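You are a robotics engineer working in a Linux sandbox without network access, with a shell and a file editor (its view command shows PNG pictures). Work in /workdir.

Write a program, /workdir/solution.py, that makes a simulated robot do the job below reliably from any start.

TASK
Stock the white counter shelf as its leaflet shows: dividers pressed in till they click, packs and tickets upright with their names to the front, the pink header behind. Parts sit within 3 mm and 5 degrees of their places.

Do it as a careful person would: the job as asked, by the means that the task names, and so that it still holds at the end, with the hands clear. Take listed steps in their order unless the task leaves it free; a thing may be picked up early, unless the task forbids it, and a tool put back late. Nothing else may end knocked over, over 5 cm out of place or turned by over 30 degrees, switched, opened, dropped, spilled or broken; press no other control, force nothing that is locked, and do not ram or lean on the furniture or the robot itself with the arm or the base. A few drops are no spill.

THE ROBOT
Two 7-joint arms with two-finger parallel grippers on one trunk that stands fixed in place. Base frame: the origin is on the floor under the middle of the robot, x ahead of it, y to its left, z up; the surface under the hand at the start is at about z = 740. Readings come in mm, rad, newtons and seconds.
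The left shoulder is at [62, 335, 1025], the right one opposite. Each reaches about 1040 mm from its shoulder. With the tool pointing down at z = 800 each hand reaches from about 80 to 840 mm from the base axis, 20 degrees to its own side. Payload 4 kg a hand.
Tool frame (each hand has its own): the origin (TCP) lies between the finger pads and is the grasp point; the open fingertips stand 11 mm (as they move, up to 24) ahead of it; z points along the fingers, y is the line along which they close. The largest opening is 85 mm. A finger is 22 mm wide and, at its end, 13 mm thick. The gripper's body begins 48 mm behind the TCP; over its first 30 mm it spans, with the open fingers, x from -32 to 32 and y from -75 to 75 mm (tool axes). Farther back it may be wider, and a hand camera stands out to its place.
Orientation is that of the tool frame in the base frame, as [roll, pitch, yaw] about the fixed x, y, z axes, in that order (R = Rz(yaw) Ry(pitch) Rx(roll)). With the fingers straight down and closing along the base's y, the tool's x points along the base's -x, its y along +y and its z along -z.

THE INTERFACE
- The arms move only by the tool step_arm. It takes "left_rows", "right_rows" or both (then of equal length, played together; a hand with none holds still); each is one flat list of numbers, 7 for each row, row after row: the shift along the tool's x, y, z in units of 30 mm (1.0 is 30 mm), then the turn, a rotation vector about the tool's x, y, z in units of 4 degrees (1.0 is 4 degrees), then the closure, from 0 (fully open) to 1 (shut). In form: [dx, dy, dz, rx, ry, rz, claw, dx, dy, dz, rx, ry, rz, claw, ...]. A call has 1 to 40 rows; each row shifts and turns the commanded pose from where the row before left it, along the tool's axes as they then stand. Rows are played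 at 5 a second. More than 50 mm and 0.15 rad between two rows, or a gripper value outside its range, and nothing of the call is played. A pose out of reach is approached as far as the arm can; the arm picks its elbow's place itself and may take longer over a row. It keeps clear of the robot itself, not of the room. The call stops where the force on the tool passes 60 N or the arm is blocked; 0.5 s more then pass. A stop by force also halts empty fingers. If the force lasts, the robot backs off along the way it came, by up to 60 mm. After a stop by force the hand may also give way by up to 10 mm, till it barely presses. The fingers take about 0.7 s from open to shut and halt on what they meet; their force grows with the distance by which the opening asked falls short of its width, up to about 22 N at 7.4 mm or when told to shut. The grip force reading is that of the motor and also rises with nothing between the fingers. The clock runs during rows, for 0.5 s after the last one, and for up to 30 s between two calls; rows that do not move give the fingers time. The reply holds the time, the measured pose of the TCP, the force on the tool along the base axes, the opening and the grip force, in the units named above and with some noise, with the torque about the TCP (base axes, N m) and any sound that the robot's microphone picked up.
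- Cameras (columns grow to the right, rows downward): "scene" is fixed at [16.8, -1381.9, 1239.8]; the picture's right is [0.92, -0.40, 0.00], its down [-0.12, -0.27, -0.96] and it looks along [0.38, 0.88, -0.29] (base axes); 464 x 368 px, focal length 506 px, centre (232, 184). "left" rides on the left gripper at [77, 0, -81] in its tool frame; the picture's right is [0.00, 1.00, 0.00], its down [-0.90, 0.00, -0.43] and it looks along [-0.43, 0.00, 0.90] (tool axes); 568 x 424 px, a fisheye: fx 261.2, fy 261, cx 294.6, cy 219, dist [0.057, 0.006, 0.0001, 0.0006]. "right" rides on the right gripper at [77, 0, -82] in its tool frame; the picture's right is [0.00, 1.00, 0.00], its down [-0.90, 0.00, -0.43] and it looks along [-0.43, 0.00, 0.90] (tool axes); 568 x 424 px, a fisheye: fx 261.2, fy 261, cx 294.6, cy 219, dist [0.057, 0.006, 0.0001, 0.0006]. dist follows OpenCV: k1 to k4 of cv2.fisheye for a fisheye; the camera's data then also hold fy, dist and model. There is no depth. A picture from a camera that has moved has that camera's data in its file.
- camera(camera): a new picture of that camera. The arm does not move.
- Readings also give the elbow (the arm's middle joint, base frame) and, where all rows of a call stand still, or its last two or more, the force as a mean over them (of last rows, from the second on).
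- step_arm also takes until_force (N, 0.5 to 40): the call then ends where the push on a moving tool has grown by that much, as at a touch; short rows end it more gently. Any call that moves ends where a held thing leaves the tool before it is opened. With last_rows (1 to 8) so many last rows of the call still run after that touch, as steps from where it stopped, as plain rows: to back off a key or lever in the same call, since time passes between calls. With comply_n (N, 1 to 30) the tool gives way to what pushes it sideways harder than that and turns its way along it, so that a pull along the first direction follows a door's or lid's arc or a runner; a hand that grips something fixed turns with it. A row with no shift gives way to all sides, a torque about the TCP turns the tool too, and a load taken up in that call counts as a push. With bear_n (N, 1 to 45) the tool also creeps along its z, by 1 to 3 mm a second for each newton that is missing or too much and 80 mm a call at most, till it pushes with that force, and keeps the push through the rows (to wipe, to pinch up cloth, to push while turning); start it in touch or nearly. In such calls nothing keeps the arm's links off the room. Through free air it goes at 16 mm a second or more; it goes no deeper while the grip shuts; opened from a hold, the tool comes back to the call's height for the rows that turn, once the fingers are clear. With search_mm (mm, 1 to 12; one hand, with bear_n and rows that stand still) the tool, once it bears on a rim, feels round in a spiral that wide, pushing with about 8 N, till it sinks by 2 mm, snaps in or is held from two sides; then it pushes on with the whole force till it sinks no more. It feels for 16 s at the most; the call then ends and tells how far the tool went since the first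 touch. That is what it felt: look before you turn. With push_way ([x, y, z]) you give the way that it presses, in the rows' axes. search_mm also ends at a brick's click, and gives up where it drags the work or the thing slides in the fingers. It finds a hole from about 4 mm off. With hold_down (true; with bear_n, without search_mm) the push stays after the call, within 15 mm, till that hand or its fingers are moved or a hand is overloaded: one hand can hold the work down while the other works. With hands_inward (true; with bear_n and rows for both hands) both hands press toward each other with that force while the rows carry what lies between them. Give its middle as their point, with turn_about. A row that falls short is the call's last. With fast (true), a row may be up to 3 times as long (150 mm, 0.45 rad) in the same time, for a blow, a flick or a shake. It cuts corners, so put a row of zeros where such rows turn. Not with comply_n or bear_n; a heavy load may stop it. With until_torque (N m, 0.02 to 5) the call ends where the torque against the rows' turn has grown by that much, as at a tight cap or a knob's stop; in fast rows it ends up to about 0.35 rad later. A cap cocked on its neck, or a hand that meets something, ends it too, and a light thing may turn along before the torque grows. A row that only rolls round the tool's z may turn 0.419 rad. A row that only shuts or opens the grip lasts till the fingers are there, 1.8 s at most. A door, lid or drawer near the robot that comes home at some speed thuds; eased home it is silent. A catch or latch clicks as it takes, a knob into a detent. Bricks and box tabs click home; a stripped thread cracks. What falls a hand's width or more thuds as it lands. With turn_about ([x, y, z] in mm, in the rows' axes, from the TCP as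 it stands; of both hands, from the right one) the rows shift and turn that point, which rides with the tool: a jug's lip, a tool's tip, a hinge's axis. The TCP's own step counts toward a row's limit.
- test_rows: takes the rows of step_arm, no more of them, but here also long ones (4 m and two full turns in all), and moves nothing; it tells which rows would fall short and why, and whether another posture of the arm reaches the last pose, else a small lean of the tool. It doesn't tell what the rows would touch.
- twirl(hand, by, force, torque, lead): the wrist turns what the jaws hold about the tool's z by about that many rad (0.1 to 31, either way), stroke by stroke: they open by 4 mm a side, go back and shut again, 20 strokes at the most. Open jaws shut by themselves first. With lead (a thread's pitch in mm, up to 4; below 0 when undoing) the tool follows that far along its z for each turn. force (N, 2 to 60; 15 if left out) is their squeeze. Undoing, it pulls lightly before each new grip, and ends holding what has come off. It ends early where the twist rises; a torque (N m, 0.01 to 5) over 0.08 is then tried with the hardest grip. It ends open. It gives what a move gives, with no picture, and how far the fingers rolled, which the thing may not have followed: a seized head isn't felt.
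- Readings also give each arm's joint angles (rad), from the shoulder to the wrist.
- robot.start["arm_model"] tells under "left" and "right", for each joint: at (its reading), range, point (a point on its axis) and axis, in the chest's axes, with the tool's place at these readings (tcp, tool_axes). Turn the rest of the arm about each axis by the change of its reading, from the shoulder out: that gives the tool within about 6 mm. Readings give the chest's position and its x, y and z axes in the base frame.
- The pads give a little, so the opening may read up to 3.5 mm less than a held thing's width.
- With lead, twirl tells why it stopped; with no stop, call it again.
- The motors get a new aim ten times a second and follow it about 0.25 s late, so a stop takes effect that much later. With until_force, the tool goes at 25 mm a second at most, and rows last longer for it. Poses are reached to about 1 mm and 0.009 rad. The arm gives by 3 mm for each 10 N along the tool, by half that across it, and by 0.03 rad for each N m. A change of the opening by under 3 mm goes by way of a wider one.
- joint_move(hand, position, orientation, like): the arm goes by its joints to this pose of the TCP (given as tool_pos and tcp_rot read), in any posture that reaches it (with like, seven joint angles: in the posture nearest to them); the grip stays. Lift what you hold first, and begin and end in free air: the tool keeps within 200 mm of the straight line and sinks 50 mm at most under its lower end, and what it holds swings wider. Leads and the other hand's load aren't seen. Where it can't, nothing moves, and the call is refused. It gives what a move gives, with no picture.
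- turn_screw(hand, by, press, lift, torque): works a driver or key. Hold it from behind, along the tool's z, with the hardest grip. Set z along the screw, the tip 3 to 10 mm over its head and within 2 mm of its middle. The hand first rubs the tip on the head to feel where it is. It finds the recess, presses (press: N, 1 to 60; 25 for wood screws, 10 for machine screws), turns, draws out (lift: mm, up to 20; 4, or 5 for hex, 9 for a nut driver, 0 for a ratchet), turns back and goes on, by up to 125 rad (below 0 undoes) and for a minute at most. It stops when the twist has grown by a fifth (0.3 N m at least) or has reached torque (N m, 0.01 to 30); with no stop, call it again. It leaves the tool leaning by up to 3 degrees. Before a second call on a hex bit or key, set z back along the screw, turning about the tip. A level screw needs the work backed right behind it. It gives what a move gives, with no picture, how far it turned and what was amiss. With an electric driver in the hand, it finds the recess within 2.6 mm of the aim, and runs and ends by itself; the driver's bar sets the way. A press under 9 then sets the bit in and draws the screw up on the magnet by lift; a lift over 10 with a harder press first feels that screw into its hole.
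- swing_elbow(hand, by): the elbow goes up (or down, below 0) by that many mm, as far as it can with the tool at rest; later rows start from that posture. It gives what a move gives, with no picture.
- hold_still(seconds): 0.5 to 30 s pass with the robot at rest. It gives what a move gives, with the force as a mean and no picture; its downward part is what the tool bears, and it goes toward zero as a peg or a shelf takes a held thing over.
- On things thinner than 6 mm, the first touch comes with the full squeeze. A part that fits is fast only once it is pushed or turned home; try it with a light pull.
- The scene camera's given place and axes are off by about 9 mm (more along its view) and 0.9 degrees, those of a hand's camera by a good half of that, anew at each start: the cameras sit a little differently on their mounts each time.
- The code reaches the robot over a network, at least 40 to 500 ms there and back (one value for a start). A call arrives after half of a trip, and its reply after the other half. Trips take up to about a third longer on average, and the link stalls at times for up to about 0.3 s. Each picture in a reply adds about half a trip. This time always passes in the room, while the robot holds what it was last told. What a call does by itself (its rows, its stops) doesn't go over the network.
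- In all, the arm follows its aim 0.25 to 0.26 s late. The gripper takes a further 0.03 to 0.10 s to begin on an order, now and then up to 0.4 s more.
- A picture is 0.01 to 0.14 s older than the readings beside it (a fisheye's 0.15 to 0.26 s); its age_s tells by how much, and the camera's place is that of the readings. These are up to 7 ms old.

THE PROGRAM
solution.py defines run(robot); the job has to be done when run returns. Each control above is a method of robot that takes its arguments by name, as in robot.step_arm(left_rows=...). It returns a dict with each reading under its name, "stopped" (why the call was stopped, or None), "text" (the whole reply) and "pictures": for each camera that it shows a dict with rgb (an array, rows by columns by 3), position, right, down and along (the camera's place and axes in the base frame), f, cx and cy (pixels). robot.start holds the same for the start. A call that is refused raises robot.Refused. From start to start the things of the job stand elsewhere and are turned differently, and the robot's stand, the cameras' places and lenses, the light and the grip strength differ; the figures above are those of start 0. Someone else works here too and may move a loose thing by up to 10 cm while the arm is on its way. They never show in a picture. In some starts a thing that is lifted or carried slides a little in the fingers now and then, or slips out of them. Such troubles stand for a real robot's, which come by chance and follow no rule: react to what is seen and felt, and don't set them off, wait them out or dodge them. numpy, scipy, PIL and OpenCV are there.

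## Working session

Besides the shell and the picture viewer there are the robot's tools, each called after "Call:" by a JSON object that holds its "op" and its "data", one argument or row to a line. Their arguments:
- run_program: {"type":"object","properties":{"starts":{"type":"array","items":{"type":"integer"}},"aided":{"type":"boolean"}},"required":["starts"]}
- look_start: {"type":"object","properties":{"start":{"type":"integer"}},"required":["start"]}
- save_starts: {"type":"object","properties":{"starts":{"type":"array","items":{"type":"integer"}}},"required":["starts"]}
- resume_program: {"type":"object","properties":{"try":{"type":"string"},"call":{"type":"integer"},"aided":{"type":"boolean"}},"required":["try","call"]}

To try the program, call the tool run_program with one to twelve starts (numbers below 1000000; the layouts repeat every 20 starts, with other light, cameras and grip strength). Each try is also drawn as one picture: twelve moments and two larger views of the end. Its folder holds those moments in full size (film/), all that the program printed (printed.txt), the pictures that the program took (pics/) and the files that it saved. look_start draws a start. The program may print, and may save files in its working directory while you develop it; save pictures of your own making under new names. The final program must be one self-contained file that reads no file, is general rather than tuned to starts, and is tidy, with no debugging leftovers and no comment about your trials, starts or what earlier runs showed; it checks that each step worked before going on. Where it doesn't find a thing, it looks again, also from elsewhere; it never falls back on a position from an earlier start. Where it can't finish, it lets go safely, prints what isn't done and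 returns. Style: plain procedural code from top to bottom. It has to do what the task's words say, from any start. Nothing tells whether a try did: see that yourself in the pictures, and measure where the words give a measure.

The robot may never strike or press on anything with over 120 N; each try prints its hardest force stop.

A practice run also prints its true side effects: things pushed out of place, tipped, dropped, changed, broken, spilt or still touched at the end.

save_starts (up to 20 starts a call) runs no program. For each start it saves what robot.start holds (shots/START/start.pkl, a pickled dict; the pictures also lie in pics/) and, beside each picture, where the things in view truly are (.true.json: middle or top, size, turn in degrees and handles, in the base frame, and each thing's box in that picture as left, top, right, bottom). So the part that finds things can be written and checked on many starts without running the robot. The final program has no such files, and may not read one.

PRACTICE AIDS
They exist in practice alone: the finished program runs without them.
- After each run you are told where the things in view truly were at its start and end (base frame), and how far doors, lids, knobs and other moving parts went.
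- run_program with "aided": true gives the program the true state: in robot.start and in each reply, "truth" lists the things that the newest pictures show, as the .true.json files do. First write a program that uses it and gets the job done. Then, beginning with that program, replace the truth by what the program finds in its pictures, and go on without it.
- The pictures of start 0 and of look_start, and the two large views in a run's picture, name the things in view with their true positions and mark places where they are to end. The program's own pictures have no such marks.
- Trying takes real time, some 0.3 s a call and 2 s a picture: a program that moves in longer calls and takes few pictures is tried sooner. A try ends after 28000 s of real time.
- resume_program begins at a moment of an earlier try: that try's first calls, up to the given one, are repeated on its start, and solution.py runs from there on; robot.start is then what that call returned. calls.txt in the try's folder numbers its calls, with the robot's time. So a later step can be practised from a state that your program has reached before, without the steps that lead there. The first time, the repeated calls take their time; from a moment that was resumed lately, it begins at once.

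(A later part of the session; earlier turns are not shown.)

```bash
cd /workdir; cat dev/p5_job.py
```

```text
# Gripping.

# For each kind: the turn that lays the fingers' line across the part, its width there, the room that the
# open fingers may leave, and places for the TCP in the part's frame with the tool's lean, the best first.
GRIPS = {'divider': (90, 3.0, (20, 11), [(0, 0, 22, 0), (0, 20, 22, 0), (0, -20, 22, 0), (0, 0, 22, 15), (0, 0, 22, -15)]),
         'pack': (0, 43.5, (18, 10, 5), [(0, 0, 38, 0), (18, 0, 38, 0), (-18, 0, 38, 0), (0, 0, 38, 15), (0, 0, 38, -15)]),
         'ticket': (90, 56.0, (9,), [(0, -3.5, 18, 0), (0, -3.5, 27, 0), (0, -8, 18, 0)]),
         'header': (0, 4.0, (20,), [(0, 0, 24, 0), (0, 0, 24, 15), (0, 0, 24, -15)])}
# How far from its middle a fallen part may be taken so that there is room for the other hand.
ASIDE = {'divider': (40, 29, 50), 'pack': (26,), 'ticket': (0,), 'header': (50, 72)}
HOVER = {'divider': 40, 'pack': 36, 'ticket': 36, 'header': 44}


def has_fallen(pose):
    return upward_axis(pose)[2] == 0


def lean_of(pose):
    """How far a part is from resting level on one of its sides, in degrees."""
    return apart(pose, levelled(pose))[1]


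def upright_grips(kind):
    """Ways to hold a part from its top. A grip has the tool's pose in the part's frame, and the reverse once it is held."""
    across, width, spares, points = GRIPS[kind]
    grips = []
    for (i, (x, y, z, lean)), (j, spare), half in product(enumerate(points), enumerate(spares), (0, 180)):
        T = shift(x, y, z) @ turn('z', across + half) @ DOWN @ turn('y', lean * (-1 if half else 1))
        grips.append({'pose': T, 'held': inv(T), 'width': width, 'opening': width + spare, 'slack': 0, 'cost': 0.3 * i + 0.15 * j})
    return grips


def side_grips(kind, pose, offsets):
    """Ways to take a fallen part across its height, rather with an upright tool, to which the part then turns.

    At a thin part the fingertips go down to what it lies on."""
    up, width, grips = upward_axis(pose), SIZE[kind][2], []
    along = np.cross(up, [0, 0, 1])
    thickness, length = abs(up) @ CORE[kind], abs(along) @ CORE[kind]
    for k, frame in enumerate([inv(pose) @ levelled(pose), np.eye(4)]):
        level = (box_corners(kind, inv(frame)) @ up).min() - 1 if thickness < 10 else thickness / 2 - 20
        for (i, offset), spare, side, half in product(enumerate(offsets), (12, 6), (-1, 1), (-1, 1)):
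            T = shift(*up * (level + fingertip(width + spare)) + along * side * offset * (length > 50))
            T[:3, :3] = np.c_[along * half, [0, 0, half], -up]
            grips.append({'pose': frame @ T, 'held': inv(T), 'width': width, 'opening': width + spare,
                          'slack': (4 + lean_of(pose) / 4) * (thickness < 10), 'cost': 0.2 * i + 0.6 * (spare < 12) + 1.5 * k})
    return grips


def choose_grip(hand, part, pose, goals, offsets):
    """The grip with enough room that this hand can take in this pose and bring to one of the goals, with that goal."""
    kind, others, best, best_score = part['kind'], all_but(part), None, 0
    for grip in side_grips(kind, pose, offsets) if has_fallen(pose) else upright_grips(kind):
        T, ends = pose @ grip['pose'], [(goal, goal @ inv(grip['held'])) for goal in goals]
        ends = [(goal, end) for goal, end in ends if reaches(hand, end, shift(z=30) @ end)]
        if ends and tilt(T) > 125 and reaches(hand, T, T @ shift(z=-HOVER[kind])):
            goal, end = min(ends, key=lambda end: abs(wrist_turn(hand, end[1]) - wrist_turn(hand, T)))
            room = min(room_for(width, [T @ shift(z=-grip['slack'] - fingertip(width) + fingertip(grip['opening']))], others)
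                       for width in (grip['opening'], grip['width']))
            wrists = abs(wrist_turn(hand, T)) + abs(wrist_turn(hand, end))
            failures = sum(max(apart(T, blocked)) < 5 for blocked in part['blocked'])
            score = min(room, 4) + 0.02 * min(room, 30) + 5 - grip['cost'] - 0.002 * wrists - 2 * failures
            if room > -2 and score > best_score:
                best, best_score = (grip, goal), score
    return best


def best_fit(part, views, guesses, give, within=4, about=None):
    """The best of the fine fits from several guesses; the first has a small lead."""
    fits = [fit_part(part, views, guess, give, all_but(part), within, about) for guess in guesses]
    note('fits', np.array([f[1] for f in fits]))
    return max(fits, key=lambda fit: fit[1] + 0.08 * (fit is fits[0]))


def look_before_grip(hand, part, grip):
    """Brings the open hand just over the part and measures where it is now."""
    kind = part['kind']
    make_way_for(hand)
    set_opening(hand, grip['opening'])
    for _ in range(3):
        before = part['pose']
        travel(hand, before @ grip['pose'] @ shift(z=-HOVER[kind]))
        views, across = [look(hand)], (before @ grip['pose'])[:2, 0 if kind == 'ticket' else 1]
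        guesses = [shift(*across * step) @ before for step in (0, 3, -3)]
        if kind == 'pack':
            pose, quality = fit_part(part, views, before, ON_THE_LEVEL, all_but(part))
        elif kind == 'header' and not has_fallen(before):
            pose, quality = best_fit(part, views, guesses, [0.7, 5, 0, 0, 0, 0.05], about=before)
        else:
            pose, quality = best_fit(part, views, guesses, ON_THE_LEVEL)
        score = contrast(colour_maps(colours_of(part), views, all_but(part)), kind, pose[None])[0]
        note('hover', name(part), (inv(before) @ pose)[:3, 3], heading(inv(before) @ pose), quality, score, truth_error(part, pose))
        if quality < 0.5:
            raise Mishap(f'the {name(part)} is not where it was')
        part['pose'] = pose
        if max(apart(pose, before)) < 3.5:
            return


def holds(hand, width):
    return max(0.5 * width, width - 5) < opening(hand) < width + 4


def check_held(part):
    part['pose'] = tool(part['hand']) @ part['held']
    if not holds(part['hand'], part['width']):
        raise Mishap(f'the {name(part)} is not in the fingers')


def close_on(hand, part, grip):
    """Goes the last way to the grip and shuts the fingers; gives the part's pose in the tool frame."""
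    T = part['pose'] @ grip['pose']
    if not feel(hand, T, 5, 2 if grip['slack'] else 4):
        settle(hand, T)
    elif apart(tool(hand), T)[0] > grip['slack'] + 1:
        part['blocked'].append(T)
        raise Mishap(f'the fingers met something at the {name(part)}')
    off = inv(tool(hand)) @ T
    set_opening(hand, 0)
    note('closed', name(part), hand, off[:3, 3], opening(hand), reading[hand + '_ft_force'])
    if not holds(hand, grip['width']):
        part['blocked'].append(T)
        set_opening(hand, min(opening(hand) + 9, grip['opening']))
        raise Mishap(f'the fingers missed the {name(part)}')
    return twist([off[0, 3], 0, off[2, 3], 0, rotvec(off)[1], 0]) @ grip['held']


def pick_up(hand, part, grip, goal):
    look_before_grip(hand, part, grip)
    part.update(held=close_on(hand, part, grip), hand=hand, goal=goal, width=grip['width'],
                sure=tilt(part['pose']) < 0.5, pressed=False)
    check_held(part)


def carry(part, goal):
    move(part['hand'], *route(part, goal), speed=30)
    check_held(part)


def let_go(part):
    """Opens the fingers a little and draws them back off the part."""
    check_held(part)
    hand, part['hand'] = part['hand'], None
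    set_opening(hand, part['width'] + (4.5 if part['kind'] == 'pack' else 9))
    move(hand, tool(hand) @ shift(z=-38), speed=6)


def set_down(part, pose):
    """Lowers the part until it stands; it may have slid down in the fingers on its way."""
    hand, aim = part['hand'], pose @ inv(part['held'])
    if not feel(hand, shift(z=13) @ aim, 5, 3):
        settle(hand, shift(z=13) @ aim, 0.6)
    touched = feel(hand, shift(z=-7) @ aim, 3, 1)
    gap = tool(hand)[2, 3] - aim[2, 3]
    note('set down', touched, (inv(pose) @ tool(hand) @ part['held'])[:3, 3], truth_error(part, pose))
    if not touched or gap > 22:
        raise Mishap(f'the {name(part)} does not stand where it should')
    part['held'] = inv(tool(hand)) @ shift(z=-gap) @ tool(hand) @ part['held']
    let_go(part)


def free_poses(part, hand):
    """Poses in which the part would rest on the bare table within easy reach of this hand; near and roomy ones first."""
    kind, heights, found = part['kind'], skyline(all_but(part)), []
    spots = lattice(work_area, 15)
    spots = spots[abs(norm(spots[:, :2] - SHOULDER[hand][:2], axis=1) - 490) < 190]
    for angle, margin in product((0, 30, -30, 60, -60, 90, -90), (32, 14)):
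        rest = turn('z', angle) @ shift(*-part['pose'][:3, 3]) @ levelled(part['pose'])
        rest = shift(z=-bottom(kind, rest)) @ rest
        free = spots[beneath(heights, box_corners(kind, rest), margin)[tuple(map_cells(spots).T)] < 1]
        found += [(norm(spot - part['pose'][:3, 3]) + 0.3 * abs(angle) - 8 * margin, shift(*spot) @ rest) for spot in free]
    return [pose for _, pose in sorted(found, key=lambda item: item[0])[:400:2]]


def put_aside(part):
    """Sets the part down on the table; one that did not stand upright before is then looked at anew."""
    carry(part, shift(z=25) @ part['goal'])
    set_down(part, part['goal'])
    if not part['sure']:
        find_again(part)


def next_grip(part, pose):
    """The right hand takes an upright part for its seat, the left hand a fallen one, to pass it over."""
    hand, goals = ('left', [levelled(pose)]) if has_fallen(pose) else ('right', seats(part))
    return hand, choose_grip(hand, part, pose, goals, ASIDE[part['kind']])


def choose_free_goal(part):
    """Gives the held part a goal on the table, from where it can be taken anew."""
    hand, held = part['hand'], part['held']
    for goal in free_poses(part, 'left' if has_fallen(part['pose']) else 'right'):
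        T = goal @ inv(held)
        if reaches(hand, T, shift(z=40) @ T) and room_for(part['width'] + 9, [shift(z=7) @ T], all_but(part)) > 0 and next_grip(part, goal)[1]:
            return part.update(goal=goal, sure=False)
    raise Mishap(f'there is no room for the {name(part)}')


def take_hold(part):
    """Picks the part up for its next step or, if that cannot be done from here, for a better spot on the table."""
    hand, choice = next_grip(part, part['pose'])
    if choice and has_fallen(part['pose']) and lean_of(part['pose']) < 12:
        return pick_up(hand, part, choice[0], None)
    if choice and tilt(part['pose']) < (0.5 if part['kind'] == 'pack' else 45):
        return pick_up(hand, part, *choice)
    aside = ASIDE[part['kind']]
    for goal, mover in product(free_poses(part, hand), HANDS):
        choice = choose_grip(mover, part, part['pose'], [goal], (0, aside[0] / 2) + aside)
        if choice and room_for(choice[0]['opening'], [shift(z=7) @ goal @ inv(choice[0]['held'])], all_but(part)) > 0 and next_grip(part, goal)[1]:
            return pick_up(mover, part, *choice)
    raise Mishap(f'no hand can take the {name(part)}')


def offer(part):
    """Holds the part out with the left hand, leaning toward the right one; gives the grip that this can take."""
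    left = inv(part['held'])
    grips = sorted(upright_grips(part['kind']), key=lambda grip: grip['cost'] - min(apart(grip['pose'], left)[0], 58))
    grips = [grip for grip in grips if np.allclose(grip['pose'][:3, 3], grips[0]['pose'][:3, 3]) and grip['cost'] == grips[0]['cost']]
    pose = shift(max(420, shelf['pose'][0, 3] - 140), -20, TABLE + 110)
    carry(part, shift(*(pose - part['pose'])[:3, 3]) @ part['pose'])
    for height, azimuth in product((110, 150, 200), (0, -20, 20, -40, 40)):
        ways = apply(turn('z', azimuth), [[0, -1, -1], [0, 1, -1]])
        pose[2, 3], pose[:3, :3] = TABLE + height, Rotation.align_vectors(unit(ways), [left[:3, 2], [0, 0, -1]])[0].as_matrix()
        for grip in sorted(grips, key=lambda grip: abs(wrist_turn('right', pose @ grip['pose']))):
            tools = pose @ left, pose @ grip['pose']
            if room_for(FULL_OPENING, tools, all_but(part)) > 12 and all(map(reaches, ('left', 'right'), tools)) and can_move('left', tools[0]):
                move('left', tools[0], speed=25)
                check_held(part)
                if can_move('right', tools[1] @ shift(z=-80), tools[1]):
                    note('meeting', pose[:3, 3], azimuth, grip['pose'][:3, 3], wrist_turn('left', tools[0]), wrist_turn('right', tools[1]))
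                    return grip
    raise Mishap(f'the hands cannot pass the {name(part)}')


def hand_over(part):
    """Passes a fallen part from the left hand to the right, which takes it by its top and turns it upright."""
    make_way_for('left')
    grip = offer(part)
    set_opening('right', grip['opening'])
    clear = part['pose'] @ grip['pose'] @ shift(z=-80)
    travel('right', clear)
    try:
        held = close_on('right', part, grip)
    except Mishap:
        set_opening('right', grip['opening'])
        move('right', clear, speed=15)
        raise
    set_opening('left', part['width'] + 12)
    part.update(hand='right', held=held, width=grip['width'])
    move('left', tool('left') @ shift(z=-80), speed=12)
    make_way_for('right')
    check_held(part)
    T = tool('right')
    move('right', pointing_down(*T[:3, 3], heading(T)), speed=25)
    check_held(part)
    if part['kind'] == 'pack':
        choose_free_goal(part)
    else:
        part['goal'] = min(seats(part), key=lambda seat: abs(wrist_turn('right', seat @ inv(held))))


# Stocking the shelf.

# How far above its seat a part may come to rest on a rim, and where round the seat the mouth is felt for.
RIM = {'divider': 17.0, 'ticket': 11.0, 'header': 16.0}
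FEELING = [(0, 0), (0, -1), (0, 1), (1.2, 0), (-1.2, 0), (0, 0), (0, 2), (0, -2), (2.4, 0), (-2.4, 0), (0, 3.2), (0, -3.2)]
PACK_SHORT, PUSH_LEAN = 6.0, 18.0
ATTEMPTS, ROUNDS = 4, 3


def seats(part):
    """The poses in which a part is where it belongs."""
    seat = shelf['pose'] @ shift(*part['place'])
    return [seat, seat @ HALF_TURN] if part['kind'] in ('divider', 'header') else [seat]


def nearest_seat(part, pose=None):
    return min(seats(part), key=lambda seat: apart(seat, part['pose'] if pose is None else pose)[1])


def in_place(part):
    """Whether the part is at its seat; one that has been set right before is given more of the tolerance."""
    distance, angle = apart(part['pose'], nearest_seat(part))
    limit = 2.2 if part['looks'] < 2 else 2.9
    return not part['hand'] and distance < limit and angle < 1.6 * limit and (part['kind'] != 'divider' or has_clicked())


def has_clicked():
    """A divider snaps into its groove, and pops when it comes loose again."""
    sounds = ' '.join(heard)
    return sounds.rfind('snap') > sounds.rfind('pop')


def give_way(hand):
    """The shift that takes the tool off what it rubs against at its side."""
    force = np.multiply(reading[hand + '_ft_force'], [1, 1, 0])
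    return shift(*unit(force) * min(0.45 * norm(force), 2) * (norm(force) > 2.3))


def put_in_slot(part):
    """Lowers a divider, ticket or header into its groove or slot, feeling for the mouth."""
    kind, hand, seat = part['kind'], part['hand'], nearest_seat(part, part['goal'])
    back, right = shelf['pose'][:3, 1], shelf['pose'][:3, 0]
    middle, rim = shift(*0.5 * back * (kind == 'ticket')) @ seat @ inv(part['held']), RIM[kind]
    carry(part, shift(z=rim + 19) @ shift(*-8 * back * (kind == 'divider')) @ seat)
    settle(hand, shift(z=rim + 19) @ middle)
    middle = give_way(hand) @ middle
    settle(hand, shift(z=rim + 19) @ middle)
    if feel(hand, shift(z=rim + 3) @ middle, 4, 1.5) and not has_clicked():
        rim = max(rim, (tool(hand) - middle)[2, 3])
        move(hand, shift(z=4) @ tool(hand), speed=6)
    for du, dv in FEELING[:None if kind == 'header' else 6]:
        middle = give_way(hand) @ middle
        if not has_clicked():
            aim = shift(*du * right + dv * back) @ middle
            settle(hand, shift(z=rim + 3) @ aim, 0.6)
            feel(hand, shift(z=-5) @ aim, 3.5, 0.8)
        gap = touched = (tool(hand) - middle)[2, 3]
        note('mouth', name(part), du, dv, gap, (inv(shelf['pose']) @ tool(hand) @ part['held'])[:3, 3] - part['place'], reading[hand + '_ft_force'], truth_error(part, seat))
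        if kind == 'divider' and 2 < gap < 15 and not has_clicked():
            feel(hand, shift(z=-gap - 5) @ tool(hand), 8, 0.8)
        elif kind == 'ticket' and gap > 4:
            take(robot.step_arm(**{hand + '_rows': rows_through(hand, [tool(hand)] * 3)}, bear_n=4, search_mm=3))
        gap = (tool(hand) - middle)[2, 3]
        note('  then', gap, (inv(shelf['pose']) @ tool(hand) @ part['held'])[:3, 3] - part['place'], truth_error(part, seat))
        if (gap < 7.5 or has_clicked()) if kind == 'divider' else -2.8 < gap < max(RIM[kind] - 2.5, rim - RIM[kind] + 3, touched - 7):
            let_go(part)
            return part.update(pose=seat)
        if gap < 0:
            middle = shift(*2.5 * back * (1 if kind == 'ticket' else -1)) @ middle
        rim = np.clip(touched, rim, RIM[kind] + 19)
        move(hand, shift(z=rim + 4 - gap) @ tool(hand), speed=6)
        check_held(part)
    raise Mishap(f'the {name(part)} did not go in')


def awaits_press(part):
    distance, angle = apart(part['pose'], nearest_seat(part))
    return part['kind'] == 'divider' and not part['pressed'] and distance < 8 and angle < 5


def press_home(part):
    """Presses a divider down with the shut fingertips, a little harder each time, till it has clicked."""
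    hand, seat, part['pressed'] = 'right', nearest_seat(part), True
    tops = [each @ shift(z=SIZE['divider'][2] / 2 + fingertip(0)) @ DOWN for each in seats(part)]
    top = min(tops, key=lambda T: abs(wrist_turn(hand, T)))
    make_way_for(hand)
    set_opening(hand, 0)
    travel(hand, shift(z=12) @ top)
    for force in (4, 7, 10, 14):
        if not has_clicked():
            play(hand, way_through(hand, [shift(z=-12) @ top], 0.8), until_force=force)
            note('pressed', force, (tool(hand) - top)[2, 3], has_clicked(), truth_error(part, seat))
            move(hand, shift(z=12) @ top, speed=6)
    if not has_clicked():
        raise Mishap('the divider has not clicked')
    part['pose'] = seat


def put_in_lane(part):
    """Brings a pack in over the lane's front and stands it short of its seat, to leave room for the rear finger."""
    hand, seat, lift = part['hand'], seats(part)[0], shift(z=26)
    before, short = seat @ shift(y=-108 - part['place'][1]), seat @ shift(y=-PACK_SHORT)
    carry(part, lift @ before)
    settle(hand, lift @ before @ inv(part['held']), 1.2)
    if feel(hand, lift @ short @ inv(part['held']), 7, 5):
        move(hand, lift @ before @ inv(part['held']), speed=15)
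        raise Mishap(f'the {name(part)} met something')
    set_down(part, short)


def stands_short(part):
    off = inv(nearest_seat(part)) @ part['pose']
    return (part['kind'] == 'pack' and not in_place(part) and -13 < off[1, 3] < 1 and abs(off[::2, 3]).max() < 2
            and tilt(off) < 5 and abs(heading(off)) < 10)


def push_home(part):
    """Slides a pack back to its seat with the fingertips, low on its front so that it does not tip."""
    hand, seat = 'right', seats(part)[0]
    fingers = shift(0, -22, -18) @ turn('x', PUSH_LEAN) @ turn('z', -90) @ DOWN @ shift(-11, 0, -fingertip(26))
    before = seat @ shift(y=(inv(seat) @ part['pose'])[1, 3] - 7) @ fingers
    if room_for(26, [before], all_but(part)) < -1:
        raise Mishap(f'there is no room to push the {name(part)}')
    make_way_for(hand)
    set_opening(hand, 26)
    travel(hand, shift(z=25) @ before)
    stuck = feel(hand, before, 5, 5)
    for short in (1.2, 0.3):
        if not stuck and (inv(seat) @ tool(hand) @ inv(fingers))[1, 3] < -0.9:
            stuck = feel(hand, seat @ shift(y=-short) @ fingers, 6, 1.5)
    note('pushed', name(part), stuck, (inv(seat) @ tool(hand) @ inv(fingers))[:3, 3], truth_error(part, seat))
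    move(hand, shift(z=max(0, (tool(hand) - before)[2, 3])) @ before, shift(z=70) @ before, speed=15)
    if stuck:
        raise Mishap(f'the fingers met something at the {name(part)}')
    part['pose'] = seat


def follow_shelf(views):
    """The shelf stands loose; if it has been nudged, what is in it has gone along."""
    pose, quality = fit_shelf(views, shelf['pose'], parts)
    note('shelf check', (inv(shelf['pose']) @ pose)[:2, 3], heading(inv(shelf['pose']) @ pose), quality)
    if quality > 0.6:
        for part in parts:
            if part['place'] and apart(part['pose'], nearest_seat(part))[0] < 15:
                part['pose'] = pose @ inv(shelf['pose']) @ part['pose']
        shelf['pose'] = pose


def measure_at_seat(part, views):
    """A pack may be shifted on its lane's floor, a card may lean in its slot. Gives the pose and how sure it is."""
    seat = nearest_seat(part)
    foot = seat @ shift(z=-SIZE[part['kind']][2] / 2)
    if part['kind'] == 'pack':
        pose, quality = best_fit(part, views, [seat @ shift(y=dv) for dv in (0, -4, 4, -8)], [3, 3, 0, 0, 0, 0.05], about=foot)
    else:
        guesses = [foot @ turn('x', lean) @ inv(foot) @ seat for lean in (0, -2, 2, -4, 4, -6, 6)]
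        pose, _ = best_fit(part, views, guesses, [1, 0.7, 0, 0.05, 0, 0.01], within=2, about=foot)
        quality = print_match(part, pose, views)
    note('measure', name(part), (inv(seat) @ pose)[:3, 3], np.degrees(rotvec(inv(seat) @ pose)), quality, 'TRUE', truth_error(part, seat))
    return pose, quality


def inspect(part):
    """Measures how the shelf stands and how the part sits in it; for a divider its click tells more."""
    x, y, z = nearest_seat(part)[:3, 3]
    make_way_for('right')
    views = [view_from('right', x - 35, y + dy, z - TABLE + 85, -25) for dy in (-75, 45)]
    follow_shelf(views)
    part['looks'] += 1
    if part['kind'] != 'divider':
        part['pose'], quality = measure_at_seat(part, views)
        if quality < 0.4:
            raise Mishap(f'the {name(part)} is not seen in its place')
    part['done'] = in_place(part)


def advance(part):
    """Takes the next step that brings the part toward its seat."""
    if not part['hand']:
        step = inspect if in_place(part) else push_home if stands_short(part) else press_home if awaits_press(part) else take_hold
    elif part['goal'] is None:
        step = hand_over
    elif apart(part['goal'], seats(part)[0])[0] > 20:
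        step = put_aside
    else:
        step = put_in_lane if part['kind'] == 'pack' else put_in_slot
    step(part)


def raise_hands():
    for hand in HANDS:
        if tool(hand)[2, 3] < TABLE + 140:
            play(hand, way_through(hand, [shift(z=TABLE + 140 - tool(hand)[2, 3]) @ tool(hand)], 15))


def recover(part):
    """After a mishap: a part that is still held is set down to be taken anew, any other is looked for."""
    hand = part['hand']
    if hand:
        set_opening(hand, 0)
        part['pose'] = tool(hand) @ part['held']
        if not holds(hand, part['width']):
            note('DROPPED', name(part), part['pose'][:3, 3], opening(hand), truth_now(part))
            part['hand'] = None
    for each in HANDS:
        if each != part['hand'] and not asked_opening[each]:
            set_opening(each, opening(each) + 8)
    raise_hands()
    if not part['hand']:
        find_again(part)
    elif part['kind'] not in IN_RACKS or part['goal'] is None:
        check_held(part)
        choose_free_goal(part)


def release(part):
    """Lowers a part that cannot be put in onto whatever is below it, and lets go."""
    hand, part['hand'] = part['hand'], None
    with suppress(Mishap, robot.Refused):
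        feel(hand, shift(z=TABLE - tool(hand)[2, 3]) @ tool(hand), 4, 4)
    with suppress(Mishap, robot.Refused):
        set_opening(hand, opening(hand) + 9)
        raise_hands()


def put_in(part):
    """Tries to bring one part to its seat, whatever happens on the way."""
    heard.clear()
    part.update(done=False, looks=0, pressed=False)
    for _ in range(ATTEMPTS):
        try:
            if part['mishaps']:
                recover(part)
            for _ in range(12):
                advance(part)
                if part['done']:
                    return part.update(mishaps=0)
        except (Mishap, robot.Refused) as mishap:
            print(f'Trying again: {mishap}.')
            note('MISHAP', mishap)
        part['mishaps'] += 1
    if part['hand']:
        release(part)


def stock(kind):
    """Puts in all parts of a kind: the rear places first, and of these the one whose part stands nearest.

    A part that gives trouble waits till the others are out of its way."""
    for _ in range(ROUNDS):
        waiting = [part for part in parts if part['kind'] == kind and not part['done']]
        while waiting:
            taken = [part['place'] for part in parts if part['done']]
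            free = [next(place for place in places_of(part) if place not in taken) for part in waiting]
            distances = norm(apply(inv(shelf['pose']), [part['pose'][:3, 3] for part in waiting]) - [60, -160, 0], axis=1)
            k = min(range(len(waiting)), key=lambda k: (-free[k][1], distances[k]))
            waiting[k]['place'] = free[k]
            put_in(waiting.pop(k))


def check_all():
    """Looks over the stocked shelf, and sees to any part that later work has disturbed."""
    views = views_by_shelf('right', [(-60, y, 165, -20) for y in (-150, -50, 50, 150)])
    follow_shelf(views)
    for part in parts:
        if part['done'] and part['kind'] != 'divider':
            pose, quality = measure_at_seat(part, views)
            distance, angle = apart(pose, nearest_seat(part))
            if quality < 0.35 or distance > 3 or angle > 5:
                put_in(part)


def run(the_robot):
    global robot
    robot = the_robot
    reading.update(robot.start)
    try:
        survey()
        for kind in ('divider', 'pack', 'ticket', 'header'):
            stock(kind)
        check_all()
        travel('right', PARKED['right'])
    except (Mishap, robot.Refused) as mishap:
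        print(f'Stopped: {mishap}.')
    undone = [name(part) for part in parts if not part['done']]
    print('Not done: ' + (', '.join(undone) or 'the whole job') if undone or not parts else 'The shelf is stocked.')
```

```bash
cd /workdir; cat dev/p3_room.py dev/p4_find.py
```

```text
# The room as far as it is known. Each thing has a kind, a colour and a pose. A part also gets a place,
# and while it is carried, the hand and its pose in that hand's tool frame.

shelf = {'kind': 'shelf', 'colour': 'white'}
fixtures = [{'kind': 'table', 'colour': 'wood', 'pose': shift(z=TABLE)}]
parts = []
work_area = np.zeros((2, 3))
PARKED = {'right': pointing_down(380, -480, 1020, -60), 'left': pointing_down(330, 430, 1020, 55)}
MAP_ORIGIN, MAP_CELL, MAP_SIZE = np.array([0, -900]), 3.0, (350, 600)
CARRY_HEIGHT, CARRY_GAP = 40.0, 18.0


def name(part):
    return part['kind'] if part['kind'] == 'divider' else f"{part['colour']} {part['kind']}"


def places_of(part):
    """The places that the leaflet shows for such a part, in the shelf's frame, in the order of filling."""
    u = LANES.get(part['colour'])
    return {'divider': [(96, 0, 37), (0, 0, 37), (-96, 0, 37)], 'pack': [(u, 29, 55.75), (u, -29, 55.75)],
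            'ticket': [(u, -75, 29)], 'header': [(0, 68, 106)]}[part['kind']]


def all_but(part=None):
    return [thing for thing in fixtures + parts if thing is not part and not thing.get('lost')]


def box_corners(kind, pose):
    return apply(pose, np.concatenate([corners(b) for b in BOXES[kind]]))


def bottom(kind, pose):
    return box_corners(kind, pose)[:, 2].min()


@lru_cache
def gripper_points(width):
    camera, wrist = box(38, 100, -28, 28, -125, -68), box(-46, 46, -46, 46, -330, -150)
    return np.concatenate([lattice(b, 6 if b[1, 2] > -50 else 16) for b in gripper_boxes(width) + [camera, wrist]])


def clearance(points, things):
    """How near the points come to any of the things, of which none counts as thinner than 9 mm; below zero inside one."""
    nearest = 60.0
    for thing in things:
        local = apply(inv(thing['pose']), points)
        low, high = local.min(0), local.max(0)
        for b in BOXES[thing['kind']]:
            b = grown(b, (9 - b[1] + b[0]).clip(0) / 2)
            if np.maximum(b[0] - high, low - b[1]).max() < nearest:
                beyond = np.maximum(b[0] - local, local - b[1])
                nearest = min(nearest, (norm(beyond.clip(0), axis=1) + beyond.max(1).clip(max=0)).min())
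    return nearest


def room_for(width, poses, things):
    return min(clearance(apply(T, gripper_points(round(width))), things) for T in poses)


def travel(hand, goal):
    """Takes the empty hand to the goal, above everything and, where the leaflet is in the way, in front of it."""
    here, width = tool(hand), asked_opening[hand]
    if max(apart(here, goal)) < 15:
        return move(hand, goal)
    tallest = max([TABLE + 92] + [box_corners(part['kind'], part['pose'])[:, 2].max() for part in parts])
    ends = [shift(z=max(0, tallest + 15 - apply(T, gripper_points(round(width)))[:, 2].min())) @ T for T in (here, goal)]
    for back in (0, 60, 120):
        stops = [ends[0]] + [shift(-back) @ T for T in ends if back] + [ends[1]]
        if room_for(width, way_through(hand, stops, 45)[2::2] + ends, [f for f in fixtures if f['kind'] == 'leaflet']) > 5:
            break
    else:
        stops = ends
    move(hand, *stops, goal)


def make_way_for(hand):
    """Parks the other hand."""
    other = HANDS[1 - HANDS.index(hand)]
    if apart(tool(other), PARKED[other])[0] > 20:
        travel(other, PARKED[other])


def map_cells(points):
    return np.clip(np.round((points[..., :2] - MAP_ORIGIN) / MAP_CELL).astype(np.int32), 0, np.subtract(MAP_SIZE, 1))


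def skyline(things):
    """A map of how high the things stand above the table."""
    heights = np.zeros(MAP_SIZE, np.float32)
    blocks = [apply(thing['pose'], corners(b)) for thing in things for b in BOXES[thing['kind']]]
    for block in sorted(blocks, key=lambda block: block[:, 2].max()):
        cv2.fillConvexPoly(heights, cv2.convexHull(map_cells(block)[:, ::-1].copy()), block[:, 2].max() - TABLE)
    return heights


def beneath(heights, footprint, margin):
    """The map of the greatest height under a footprint, for each place of its origin."""
    cells = np.round(footprint[:, 1::-1] / MAP_CELL).astype(np.int32)
    pad = round(margin / MAP_CELL)
    half = abs(cells).max() + pad
    kernel = np.zeros((2 * half + 1,) * 2, np.uint8)
    cv2.fillConvexPoly(kernel, cv2.convexHull(cells + half), 1)
    return cv2.dilate(heights, cv2.dilate(kernel, cv2.getStructuringElement(cv2.MORPH_ELLIPSE, (2 * pad + 1,) * 2)))


def route(part, goal):
    """Poses of the tool that bring the held part to the goal, round things rather than high over them.

    The way has two straight legs; the part is turned where they meet."""
    kind, hand, held = part['kind'], part['hand'], part['held']
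    ends = tool(hand) @ held, goal
    load = np.r_[box_corners(kind, np.eye(4)), apply(inv(held), corners(centred(22, opening(hand) + 26, 0)))]
    heights = skyline(all_but(part))
    bends = np.r_[[T[:3, 3] for T in ends], lattice(work_area, 15)]
    cost, levels = 0, []
    for T in ends:
        line = T[:3, 3] + np.linspace(0, 1, 120)[:, None, None] * (bends - T[:3, 3])
        under = beneath(heights, load @ T[:3, :3].T, 4)[tuple(map_cells(line).T)].max(1)
        levels.append(np.maximum(under + CARRY_GAP, CARRY_HEIGHT))
        there = np.tile(T @ inv(held), (len(bends), 1, 1))
        there[:, :2, 3] += (bends - T[:3, 3])[:, :2]
        cost = cost + (norm((bends - T[:3, 3])[:, :2], axis=1) + 30) * levels[-1] + 1e6 * ~in_reach(hand, there)
    swept = np.concatenate([apply(turn('z', angle), load @ T[:3, :3].T) for T in ends for angle in range(0, 360, 15)])
    if apart(*ends)[1] > 3:
        levels.append(np.maximum(beneath(heights, swept, 6)[tuple(map_cells(bends).T)] + CARRY_GAP, levels[1]))
    best = (cost + 150 * levels[-1]).argmin()
    first, second, turning = (levels[i][best] for i in (0, 1, -1))
    stops = [(0, ends[0][:3, 3], first), (0, bends[best], first), (0, bends[best], turning), (1, bends[best], turning),
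             (1, bends[best], second), (1, goal[:3, 3], second)]
    poses = []
    for end, (x, y, _), level in stops:
        T = ends[end]
        pose = shift(x - T[0, 3], y - T[1, 3], TABLE + level - bottom(kind, T)) @ T @ inv(held)
        if not poses or max(apart(pose, poses[-1])) > 0.5:
            poses.append(pose)
    note('route', name(part), bends[best][:2], first, turning, second)
    return poses + [goal @ inv(held)]


# Finding things.

READY = {'left': pointing_down(450, 250, 1020, 20), 'right': pointing_down(450, -230, 1020, -20)}
READY_JOINTS = [0.0, 0.3, -0.3, 1.65, 0.1, 1.25, 2.4]
HALF_TURN = turn('z', 180)
ON_THE_LEVEL, ANY_WAY = [10, 10, 0, 0, 0, 0.2], [10, 10, 10, 0.2, 0.2, 0.2]
IN_RACKS = ('ticket', 'header')

# Places to look from, as x and y from the shelf, height above the table and heading.
SHELF_VIEWS = {'left': [(0, 130, 150, 10), (0, 150, 160, 90), (-50, 170, 170, 180)],
               'right': [(0, -110, 150, -20), (0, 90, 150, 0), (-20, 100, 150, -90), (-50, 0, 170, -180), (0, -130, 160, -90)]}
# Parts of the table: the hand that looks, the area from the shelf, what may stand there, and the views.
AREAS = [('left', box(-200, 230, 180, 520, 0, 0), 'pack',
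          [(0, 420, 200, 90), (90, 330, 200, 30), (-60, 350, 200, 30), (-40, 250, 200, 270)]),
         ('right', box(-200, 230, -500, -180, 0, 0), 'pack',
          [(-40, -260, 200, -270), (0, -450, 200, -90), (110, -350, 200, -30), (-60, -330, 200, -30)]),
         ('right', box(-290, -100, -460, -200, 0, 0), 'header',
          [(-230, -320, 170, -30), (-190, -290, 170, -140), (-190, -340, 170, -180)]),
         ('right', box(-290, -100, -190, 120, 0, 0), 'divider',
          [(-180, 70, 150, -270), (-180, -150, 150, -90), (-180, -30, 150, -20)]),
         ('right', box(-290, -130, 20, 360, 0, 0), 'ticket',
          [(-220, 70, 120, 0), (-220, 170, 120, 0), (-220, 270, 120, 0)])]
STOCK = [('pack', colour) for colour in LANES] * 2 + [('header', 'pink')] + [('ticket', 'mixed')] * 4 + [('divider', 'black')] * 3


def view_from(hand, x, y, height, yaw):
    """A picture from this place, or from as near to it as the arm and the things around allow."""
    T = pointing_down(x, y, TABLE + height, yaw)
    for _ in range(40):
        excess = wrist_turn(hand, T) - np.clip(wrist_turn(hand, T), 4 - WRIST_RANGE, WRIST_RANGE - 4)
        T = T @ turn('z', excess)
        if not reaches(hand, T):
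            T = shift(*unit(T[:2, 3] - SHOULDER[hand][:2]) * (12 if extension(hand, T) < 400 else -12)) @ T
        elif room_for(asked_opening[hand], [T], all_but()) < 15:
            T = shift(-8, 0, 12) @ T
        else:
            break
    travel(hand, T)
    return look(hand)


def views_by_shelf(hand, places, offset=(0, 0, 0)):
    make_way_for(hand)
    x, y = shelf['pose'][:2, 3]
    return [view_from(hand, *np.add((x + dx, y + dy, height), offset), yaw) for dx, dy, height, yaw in places]


def standing(kind, headings=range(0, 180, 12)):
    """Upright poses over the origin; tickets and the header stand on the floor of a rack."""
    height = CORE[kind][2] / 2 if kind == 'shelf' else SIZE[kind][2] / 2 + 8 * (kind in IN_RACKS)
    return [turn('z', angle) @ shift(z=height) for angle in headings]


def lying(kind):
    """Poses over the origin in which a part lies that has fallen over."""
    sides = [turn(axis, 90) for axis in {'divider': 'y', 'pack': 'xy'}.get(kind, 'x')]
    return [turn('z', angle) @ shift(z=-bottom(kind, side)) @ side for side in sides for angle in range(0, 180, 12)]


def get_ready():
    """Brings each arm into the posture that all its moves start from."""
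    for hand, T in READY.items():
        asked_opening[hand], mount[hand] = FULL_OPENING, np.eye(4)
        try:
            take(robot.joint_move(hand=hand, position=T[:3, 3].tolist(), like=READY_JOINTS,
                                  orientation=Rotation.from_matrix(T[:3, :3]).as_euler('xyz').tolist()))
        except robot.Refused:
            move(hand, T)


def find_leaflet(views):
    """The leaflet leans back behind the shelf; its lower part shows as grey between wood."""
    spots = lattice(box(85, 175, -200, 200, 0, 0), 5) + shelf['pose'][:3, 3]
    poses = np.array([shift(*spot) for spot in spots]) @ turn('z', -90) @ turn('x', -30)
    maps = colour_maps(GREYS, views, [shelf])
    paper = [box(160, 202, 0, 0, 5, 60), box(0, 200, 0, 0, 3, 15)]
    around = [box(208, 250, 0, 0, 5, 60), box(0, 200, 0, 0, -15, -3)]
    scores = sum(sign * mean_colour(maps, poses, lattice(b, 8) * [side, 1, 1])[0]
                 for sign, boxes in ((1, paper), (-1, around)) for b in boxes for side in (-1, 1))
    note('leaflet', poses[scores.argmax()][:2, 3] - shelf['pose'][:2, 3], scores.max())
    return {'kind': 'leaflet', 'colour': 'mixed', 'pose': shift(-5) @ poses[scores.argmax()]}


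def find_shelf(hand, seen):
    """Measures the shelf's pose, and with it how this hand's camera sits; gives the views that served for it."""
    spots = lattice(box(350, 750, -400, 150, TABLE, TABLE), 12)
    for attempt in range(3):
        guesses = [shelf.get('pose')]
        if attempt or 'pose' not in shelf:
            found = search('shelf', colour_maps(['white'], seen, []), spots, standing('shelf', range(-130, -49, 10)), count=6)
            guesses = [shift(z=TABLE - pose[2, 3]) @ pose for _, pose in found]
            shelf['pose'] = guesses[0]
            fixtures[1:] = shelf, find_leaflet(seen)
        views = views_by_shelf(hand, SHELF_VIEWS[hand], (-15 * attempt, 0, 20 * attempt))
        for pose in guesses:
            for _ in range(2):
                pose, quality = fit_shelf(views, pose, calibrate=True)
            note('shelf', hand, pose[:2, 3], heading(pose), quality, mount[hand][:3, 3], 1000 * rotvec(mount[hand]))
            if quality > 0.74:
                shelf['pose'] = pose
                fixtures[1:] = shelf, find_leaflet(seen + views)
                return views
            mount[hand] = np.eye(4)
        seen = seen + [view_from(hand, 430, y, 300, heading(READY[hand])) for y in (-200, 0)]
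    raise Mishap('the shelf was not found')


def rack_for(part, pose):
    in_rack = part['kind'] in IN_RACKS and tilt(pose) < 10
    return [{'kind': part['kind'] + ' rack', 'colour': 'wood', 'pose': pose}] * int(in_rack)


def likely_side(part, views, pose):
    """Tells a part's sides apart: a pack's by its stripe, a card's by its print or by the way it stood and would topple."""
    if part['kind'] == 'pack':
        return stripe_scores(part, views, pose[None])[0]
    last = part.get('pose', shelf['pose'])
    toppled = unit((pose - last)[:3, 3] * [1, 1, 0]) + [0, 0, 1]
    score = (part['kind'] in IN_RACKS) * (0.3 * pose[:3, 0] @ last[:3, 0] + 0.1 * pose[:3, 2] @ toppled)
    return score + (3 * print_match(part, pose, views, unseen=0.35) if 'face' in part else 0)


def overlap(part, pose):
    """The share of the part that would lie inside other things in this pose; slots and grooves may hold some of it."""
    points = apply(pose, lattice(centred(*CORE[part['kind']]), 8))
    inside = {thing['kind']: False for thing in all_but(part)}
    for thing in all_but(part):
        inside[thing['kind']] |= hidden(points, points + 0.01, thing['pose'], BOXES[thing['kind']], -2)
    return sum(max(0, mask.mean() - 0.4 * (kind in ('shelf', part['kind'] + ' rack'))) for kind, mask in inside.items())


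def best_match(part, views, spots, rests, loose=False):
    """Searches for a part by its colour and fits its outline; gives how well it matches, and its pose."""
    others, fits = all_but(part), []
    for other in others:
        if other['kind'] in SIZE:
            spots = spots[norm(spots[:, :2] - other['pose'][:2, 3], axis=1) > 25]
    found = search(part['kind'], colour_maps(colours_of(part), views, others), spots, rests, loose)
    for score, pose in [(score, pose) for score, pose in found[:2] if score > found[0][0] - 0.15]:
        spun = pose @ twist(np.r_[0, 0, 0, np.pi * upward_axis(pose)])
        for guess in [pose, spun] + [pose @ HALF_TURN, spun @ HALF_TURN] * int(tilt(pose) > 45 and part['kind'] != 'divider'):
            fitted, quality = fit_part(part, views, guess, ANY_WAY if loose else ON_THE_LEVEL, others + rack_for(part, guess))
            quality *= max(0, 1 - 2.5 * overlap(part, fitted)) * (clearance(fitted[None, :3, 3], others) > -2)
            fits.append((score + quality + likely_side(part, views, fitted), score, quality, fitted))
    _, score, quality, pose = max(fits, key=lambda fit: fit[0])
    note('match', name(part), loose, pose[:3, 3], heading(pose), tilt(pose), score, quality, np.array([fit[0] for fit in fits]))
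    return np.sqrt(max(0, score) * quality), pose


def find_standing(part, areas, margin):
    """Looks for a part where and how such parts stand at first; gives how well it matches, and its pose."""
    kind = part['kind']
    spread, step = (12, 6) if kind in IN_RACKS else (48, 12) if kind == 'divider' and not margin else (90, 12)
    rests = standing(kind, range(-90 - spread, -89 + spread, step))
    matches = [best_match(part, views, lattice(grown(area, [margin, margin, 0]) + shelf['pose'][:3, 3], 4 if kind == 'ticket' else 7), rests)
               for (_, area, there, _), views in zip(AREAS, areas) if there == kind]
    return max(matches, key=lambda match: match[0])


def read_cards(areas):
    """Notes what the tickets and the header look like, and gives the tickets their colours by comparing them."""
    for part, ((_, _, kind, _), views) in product(parts, zip(AREAS, areas)):
        if part['kind'] == kind and kind in IN_RACKS:
            seen = faces(kind, part['pose'], views) or faces(kind, part['pose'], look_around(*part['pose'][:2, 3], 130))
            part['face'] = seen[0]
    tickets = [part for part in parts if part['kind'] == 'ticket']
    for colour, weights in (('yellow', [0, 1, 0]), ('blue', [-1, -1, 0]), ('white', [0, 0, 1]), ('black', [0, 0, -1])):
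        tickets.sort(key=lambda ticket: ticket['face'].mean((0, 1)) @ weights)
        tickets.pop()['colour'] = colour


def survey():
    """Finds the shelf, the leaflet and all parts."""
    get_ready()
    overview = [look(hand) for hand in HANDS]
    from_left = find_shelf('left', overview)
    find_shelf('right', overview + from_left)
    mount['left'] = np.eye(4)
    for _ in range(2):
        _, quality = fit_shelf(from_left, shelf['pose'], calibrate=True, doubt=0.5)
    note('left again', quality, mount['left'][:3, 3], 1000 * rotvec(mount['left']))
    areas, missing = [[] for _ in AREAS], list(STOCK)
    for attempt, offset in enumerate([(0, 0, 0), (-40, 50, 40), (40, -50, 20)]):
        for (hand, _, kind, places), views in zip(AREAS, areas):
            if kind in dict(missing):
                views += views_by_shelf(hand, places, offset)
        for kind, colour in list(missing):
            part = {'kind': kind, 'colour': colour, 'place': None, 'hand': None, 'done': False, 'mishaps': 0, 'blocked': []}
            match, part['pose'] = find_standing(part, areas, 40 * attempt)
            if match > 0.52 - 0.04 * attempt:
                missing.remove((kind, colour))
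                parts.append(part)
                fixtures.extend(rack_for(part, part['pose']))
    if missing:
        raise Mishap('not found: ' + ', '.join(name({'kind': kind, 'colour': colour}) for kind, colour in missing))
    read_cards(areas)
    middles = np.array([thing['pose'][:3, 3] for thing in parts + [shelf]])
    work_area[:] = box(middles[:, 0].min() + 20, shelf['pose'][0, 3] + 70, middles[:, 1].min(), middles[:, 1].max(), TABLE, TABLE)


def look_around(x, y, height):
    """Pictures of a spot from four sides."""
    hand = 'right' if extension('right', pointing_down(x, y, TABLE + 140, 0)) < 700 else 'left'
    make_way_for(hand)
    set_opening(hand, FULL_OPENING)
    headings = bearing(hand, shift(x, y)) + np.array([45, 135, 225, 315])
    if wrist_turn(hand, tool(hand)) > 0:
        headings = headings[::-1]
    return [view_from(hand, *apply(shift(x, y) @ turn('z', yaw), [-30, 0, 0])[:2], height, yaw) for yaw in headings]


def in_the_shelf(part, views):
    """At its place in the shelf a card is best known by its print, and a white pack by its stripe and its edges."""
    guess = shelf['pose'] @ shift(*part['place'])
    if part['kind'] in IN_RACKS:
        return print_match(part, guess, views), guess
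    spots = np.array([guess @ shift(*spot) for spot in lattice(box(-9, 9, -70, 10, 0, 0), 2)])
    poses = np.concatenate([spots @ turn('z', angle) for angle in range(-24, 25, 4)])
    pose, quality = fit_part(part, views, poses[stripe_scores(part, views, poses).argmax()], ON_THE_LEVEL, all_but(part), within=4)
    note('white on white', pose[:3, 3], heading(pose), quality)
    return 0.9 * quality, pose


def find_near(part, views, middle, reach):
    """Looks for a part that may stand, lie or lean, on the table or on the shelf."""
    kind = part['kind']
    spots = lattice(box(-reach, reach, -reach, reach, TABLE, TABLE), 7) + [*middle, 0]
    spots = spots[(spots[:, :2] > work_area[0, :2] - [95, 145]).all(1)]
    spots[:, 2] += np.minimum(skyline([shelf])[tuple(map_cells(spots).T)], 20)
    places = apply(shelf['pose'], places_of(part))
    upright = best_match(part, views, np.r_[spots, places - standing(kind)[0][:3, 3]], standing(kind))
    if part['place'] and norm(places[0, :2] - middle) < 130 and (kind in IN_RACKS or part['colour'] == 'white'):
        upright = max(upright, in_the_shelf(part, views), key=lambda match: match[0])
    fallen = best_match(part, views, spots, standing(kind) + lying(kind), loose=True)
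    if upright[0] > fallen[0] - 0.05:
        return upright
    return fallen[0], levelled(fallen[1]) if tilt(fallen[1]) < 3 else fallen[1]


def knocked_neighbours(part, views, middle):
    """The loose parts round a spot that are no longer seen where they stood."""
    near = [other for other in parts if other is not part and not other['done'] and norm(other['pose'][:2, 3] - middle) < 125]
    fits = [fit_part(other, views, other['pose'], ON_THE_LEVEL, all_but(other), within=3) for other in near]
    note('neighbours', [(name(o), round(q, 2), np.round(apart(T, o['pose']), 1).tolist()) for o, (T, q) in zip(near, fits)])
    return [other for other, (pose, quality) in zip(near, fits) if quality < 0.5 or max(apart(pose, other['pose'])) > 4]


def find_again(part):
    """Looks for a part that is not where it was, first near there and then farther off; it may have upset others."""
    middle = part['pose'][:2, 3]
    for height, reach in ((150, 130), (130, 50), (240, 280), (140, 50)):
        views = look_around(*middle, height)
        part['lost'] = True
        upset = knocked_neighbours(part, views, middle) if reach == 130 else []
        for other in upset:
            other['lost'] = True
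        match, pose = find_near(part, views, middle, reach)
        note('again', name(part), pose[:3, 3], heading(pose), tilt(pose), match, truth_error(part, pose))
        found = match > (0.6 if reach > 50 else 0.5) and norm(pose[:2, 3] - middle) < 75
        middle = (pose if reach > 50 else part['pose'])[:2, 3]
        part.update(lost=False, pose=pose if found or match > 0.7 else part['pose'])
        for other in upset:
            match, pose = find_near(other, views, other['pose'][:2, 3], 100)
            note('upset', name(other), pose[:3, 3], heading(pose), tilt(pose), match, truth_error(other, pose))
            other.update(lost=False, pose=pose if match > 0.55 else other['pose'])
        if found:
            return
    raise Mishap(f'the {name(part)} was not found')
```

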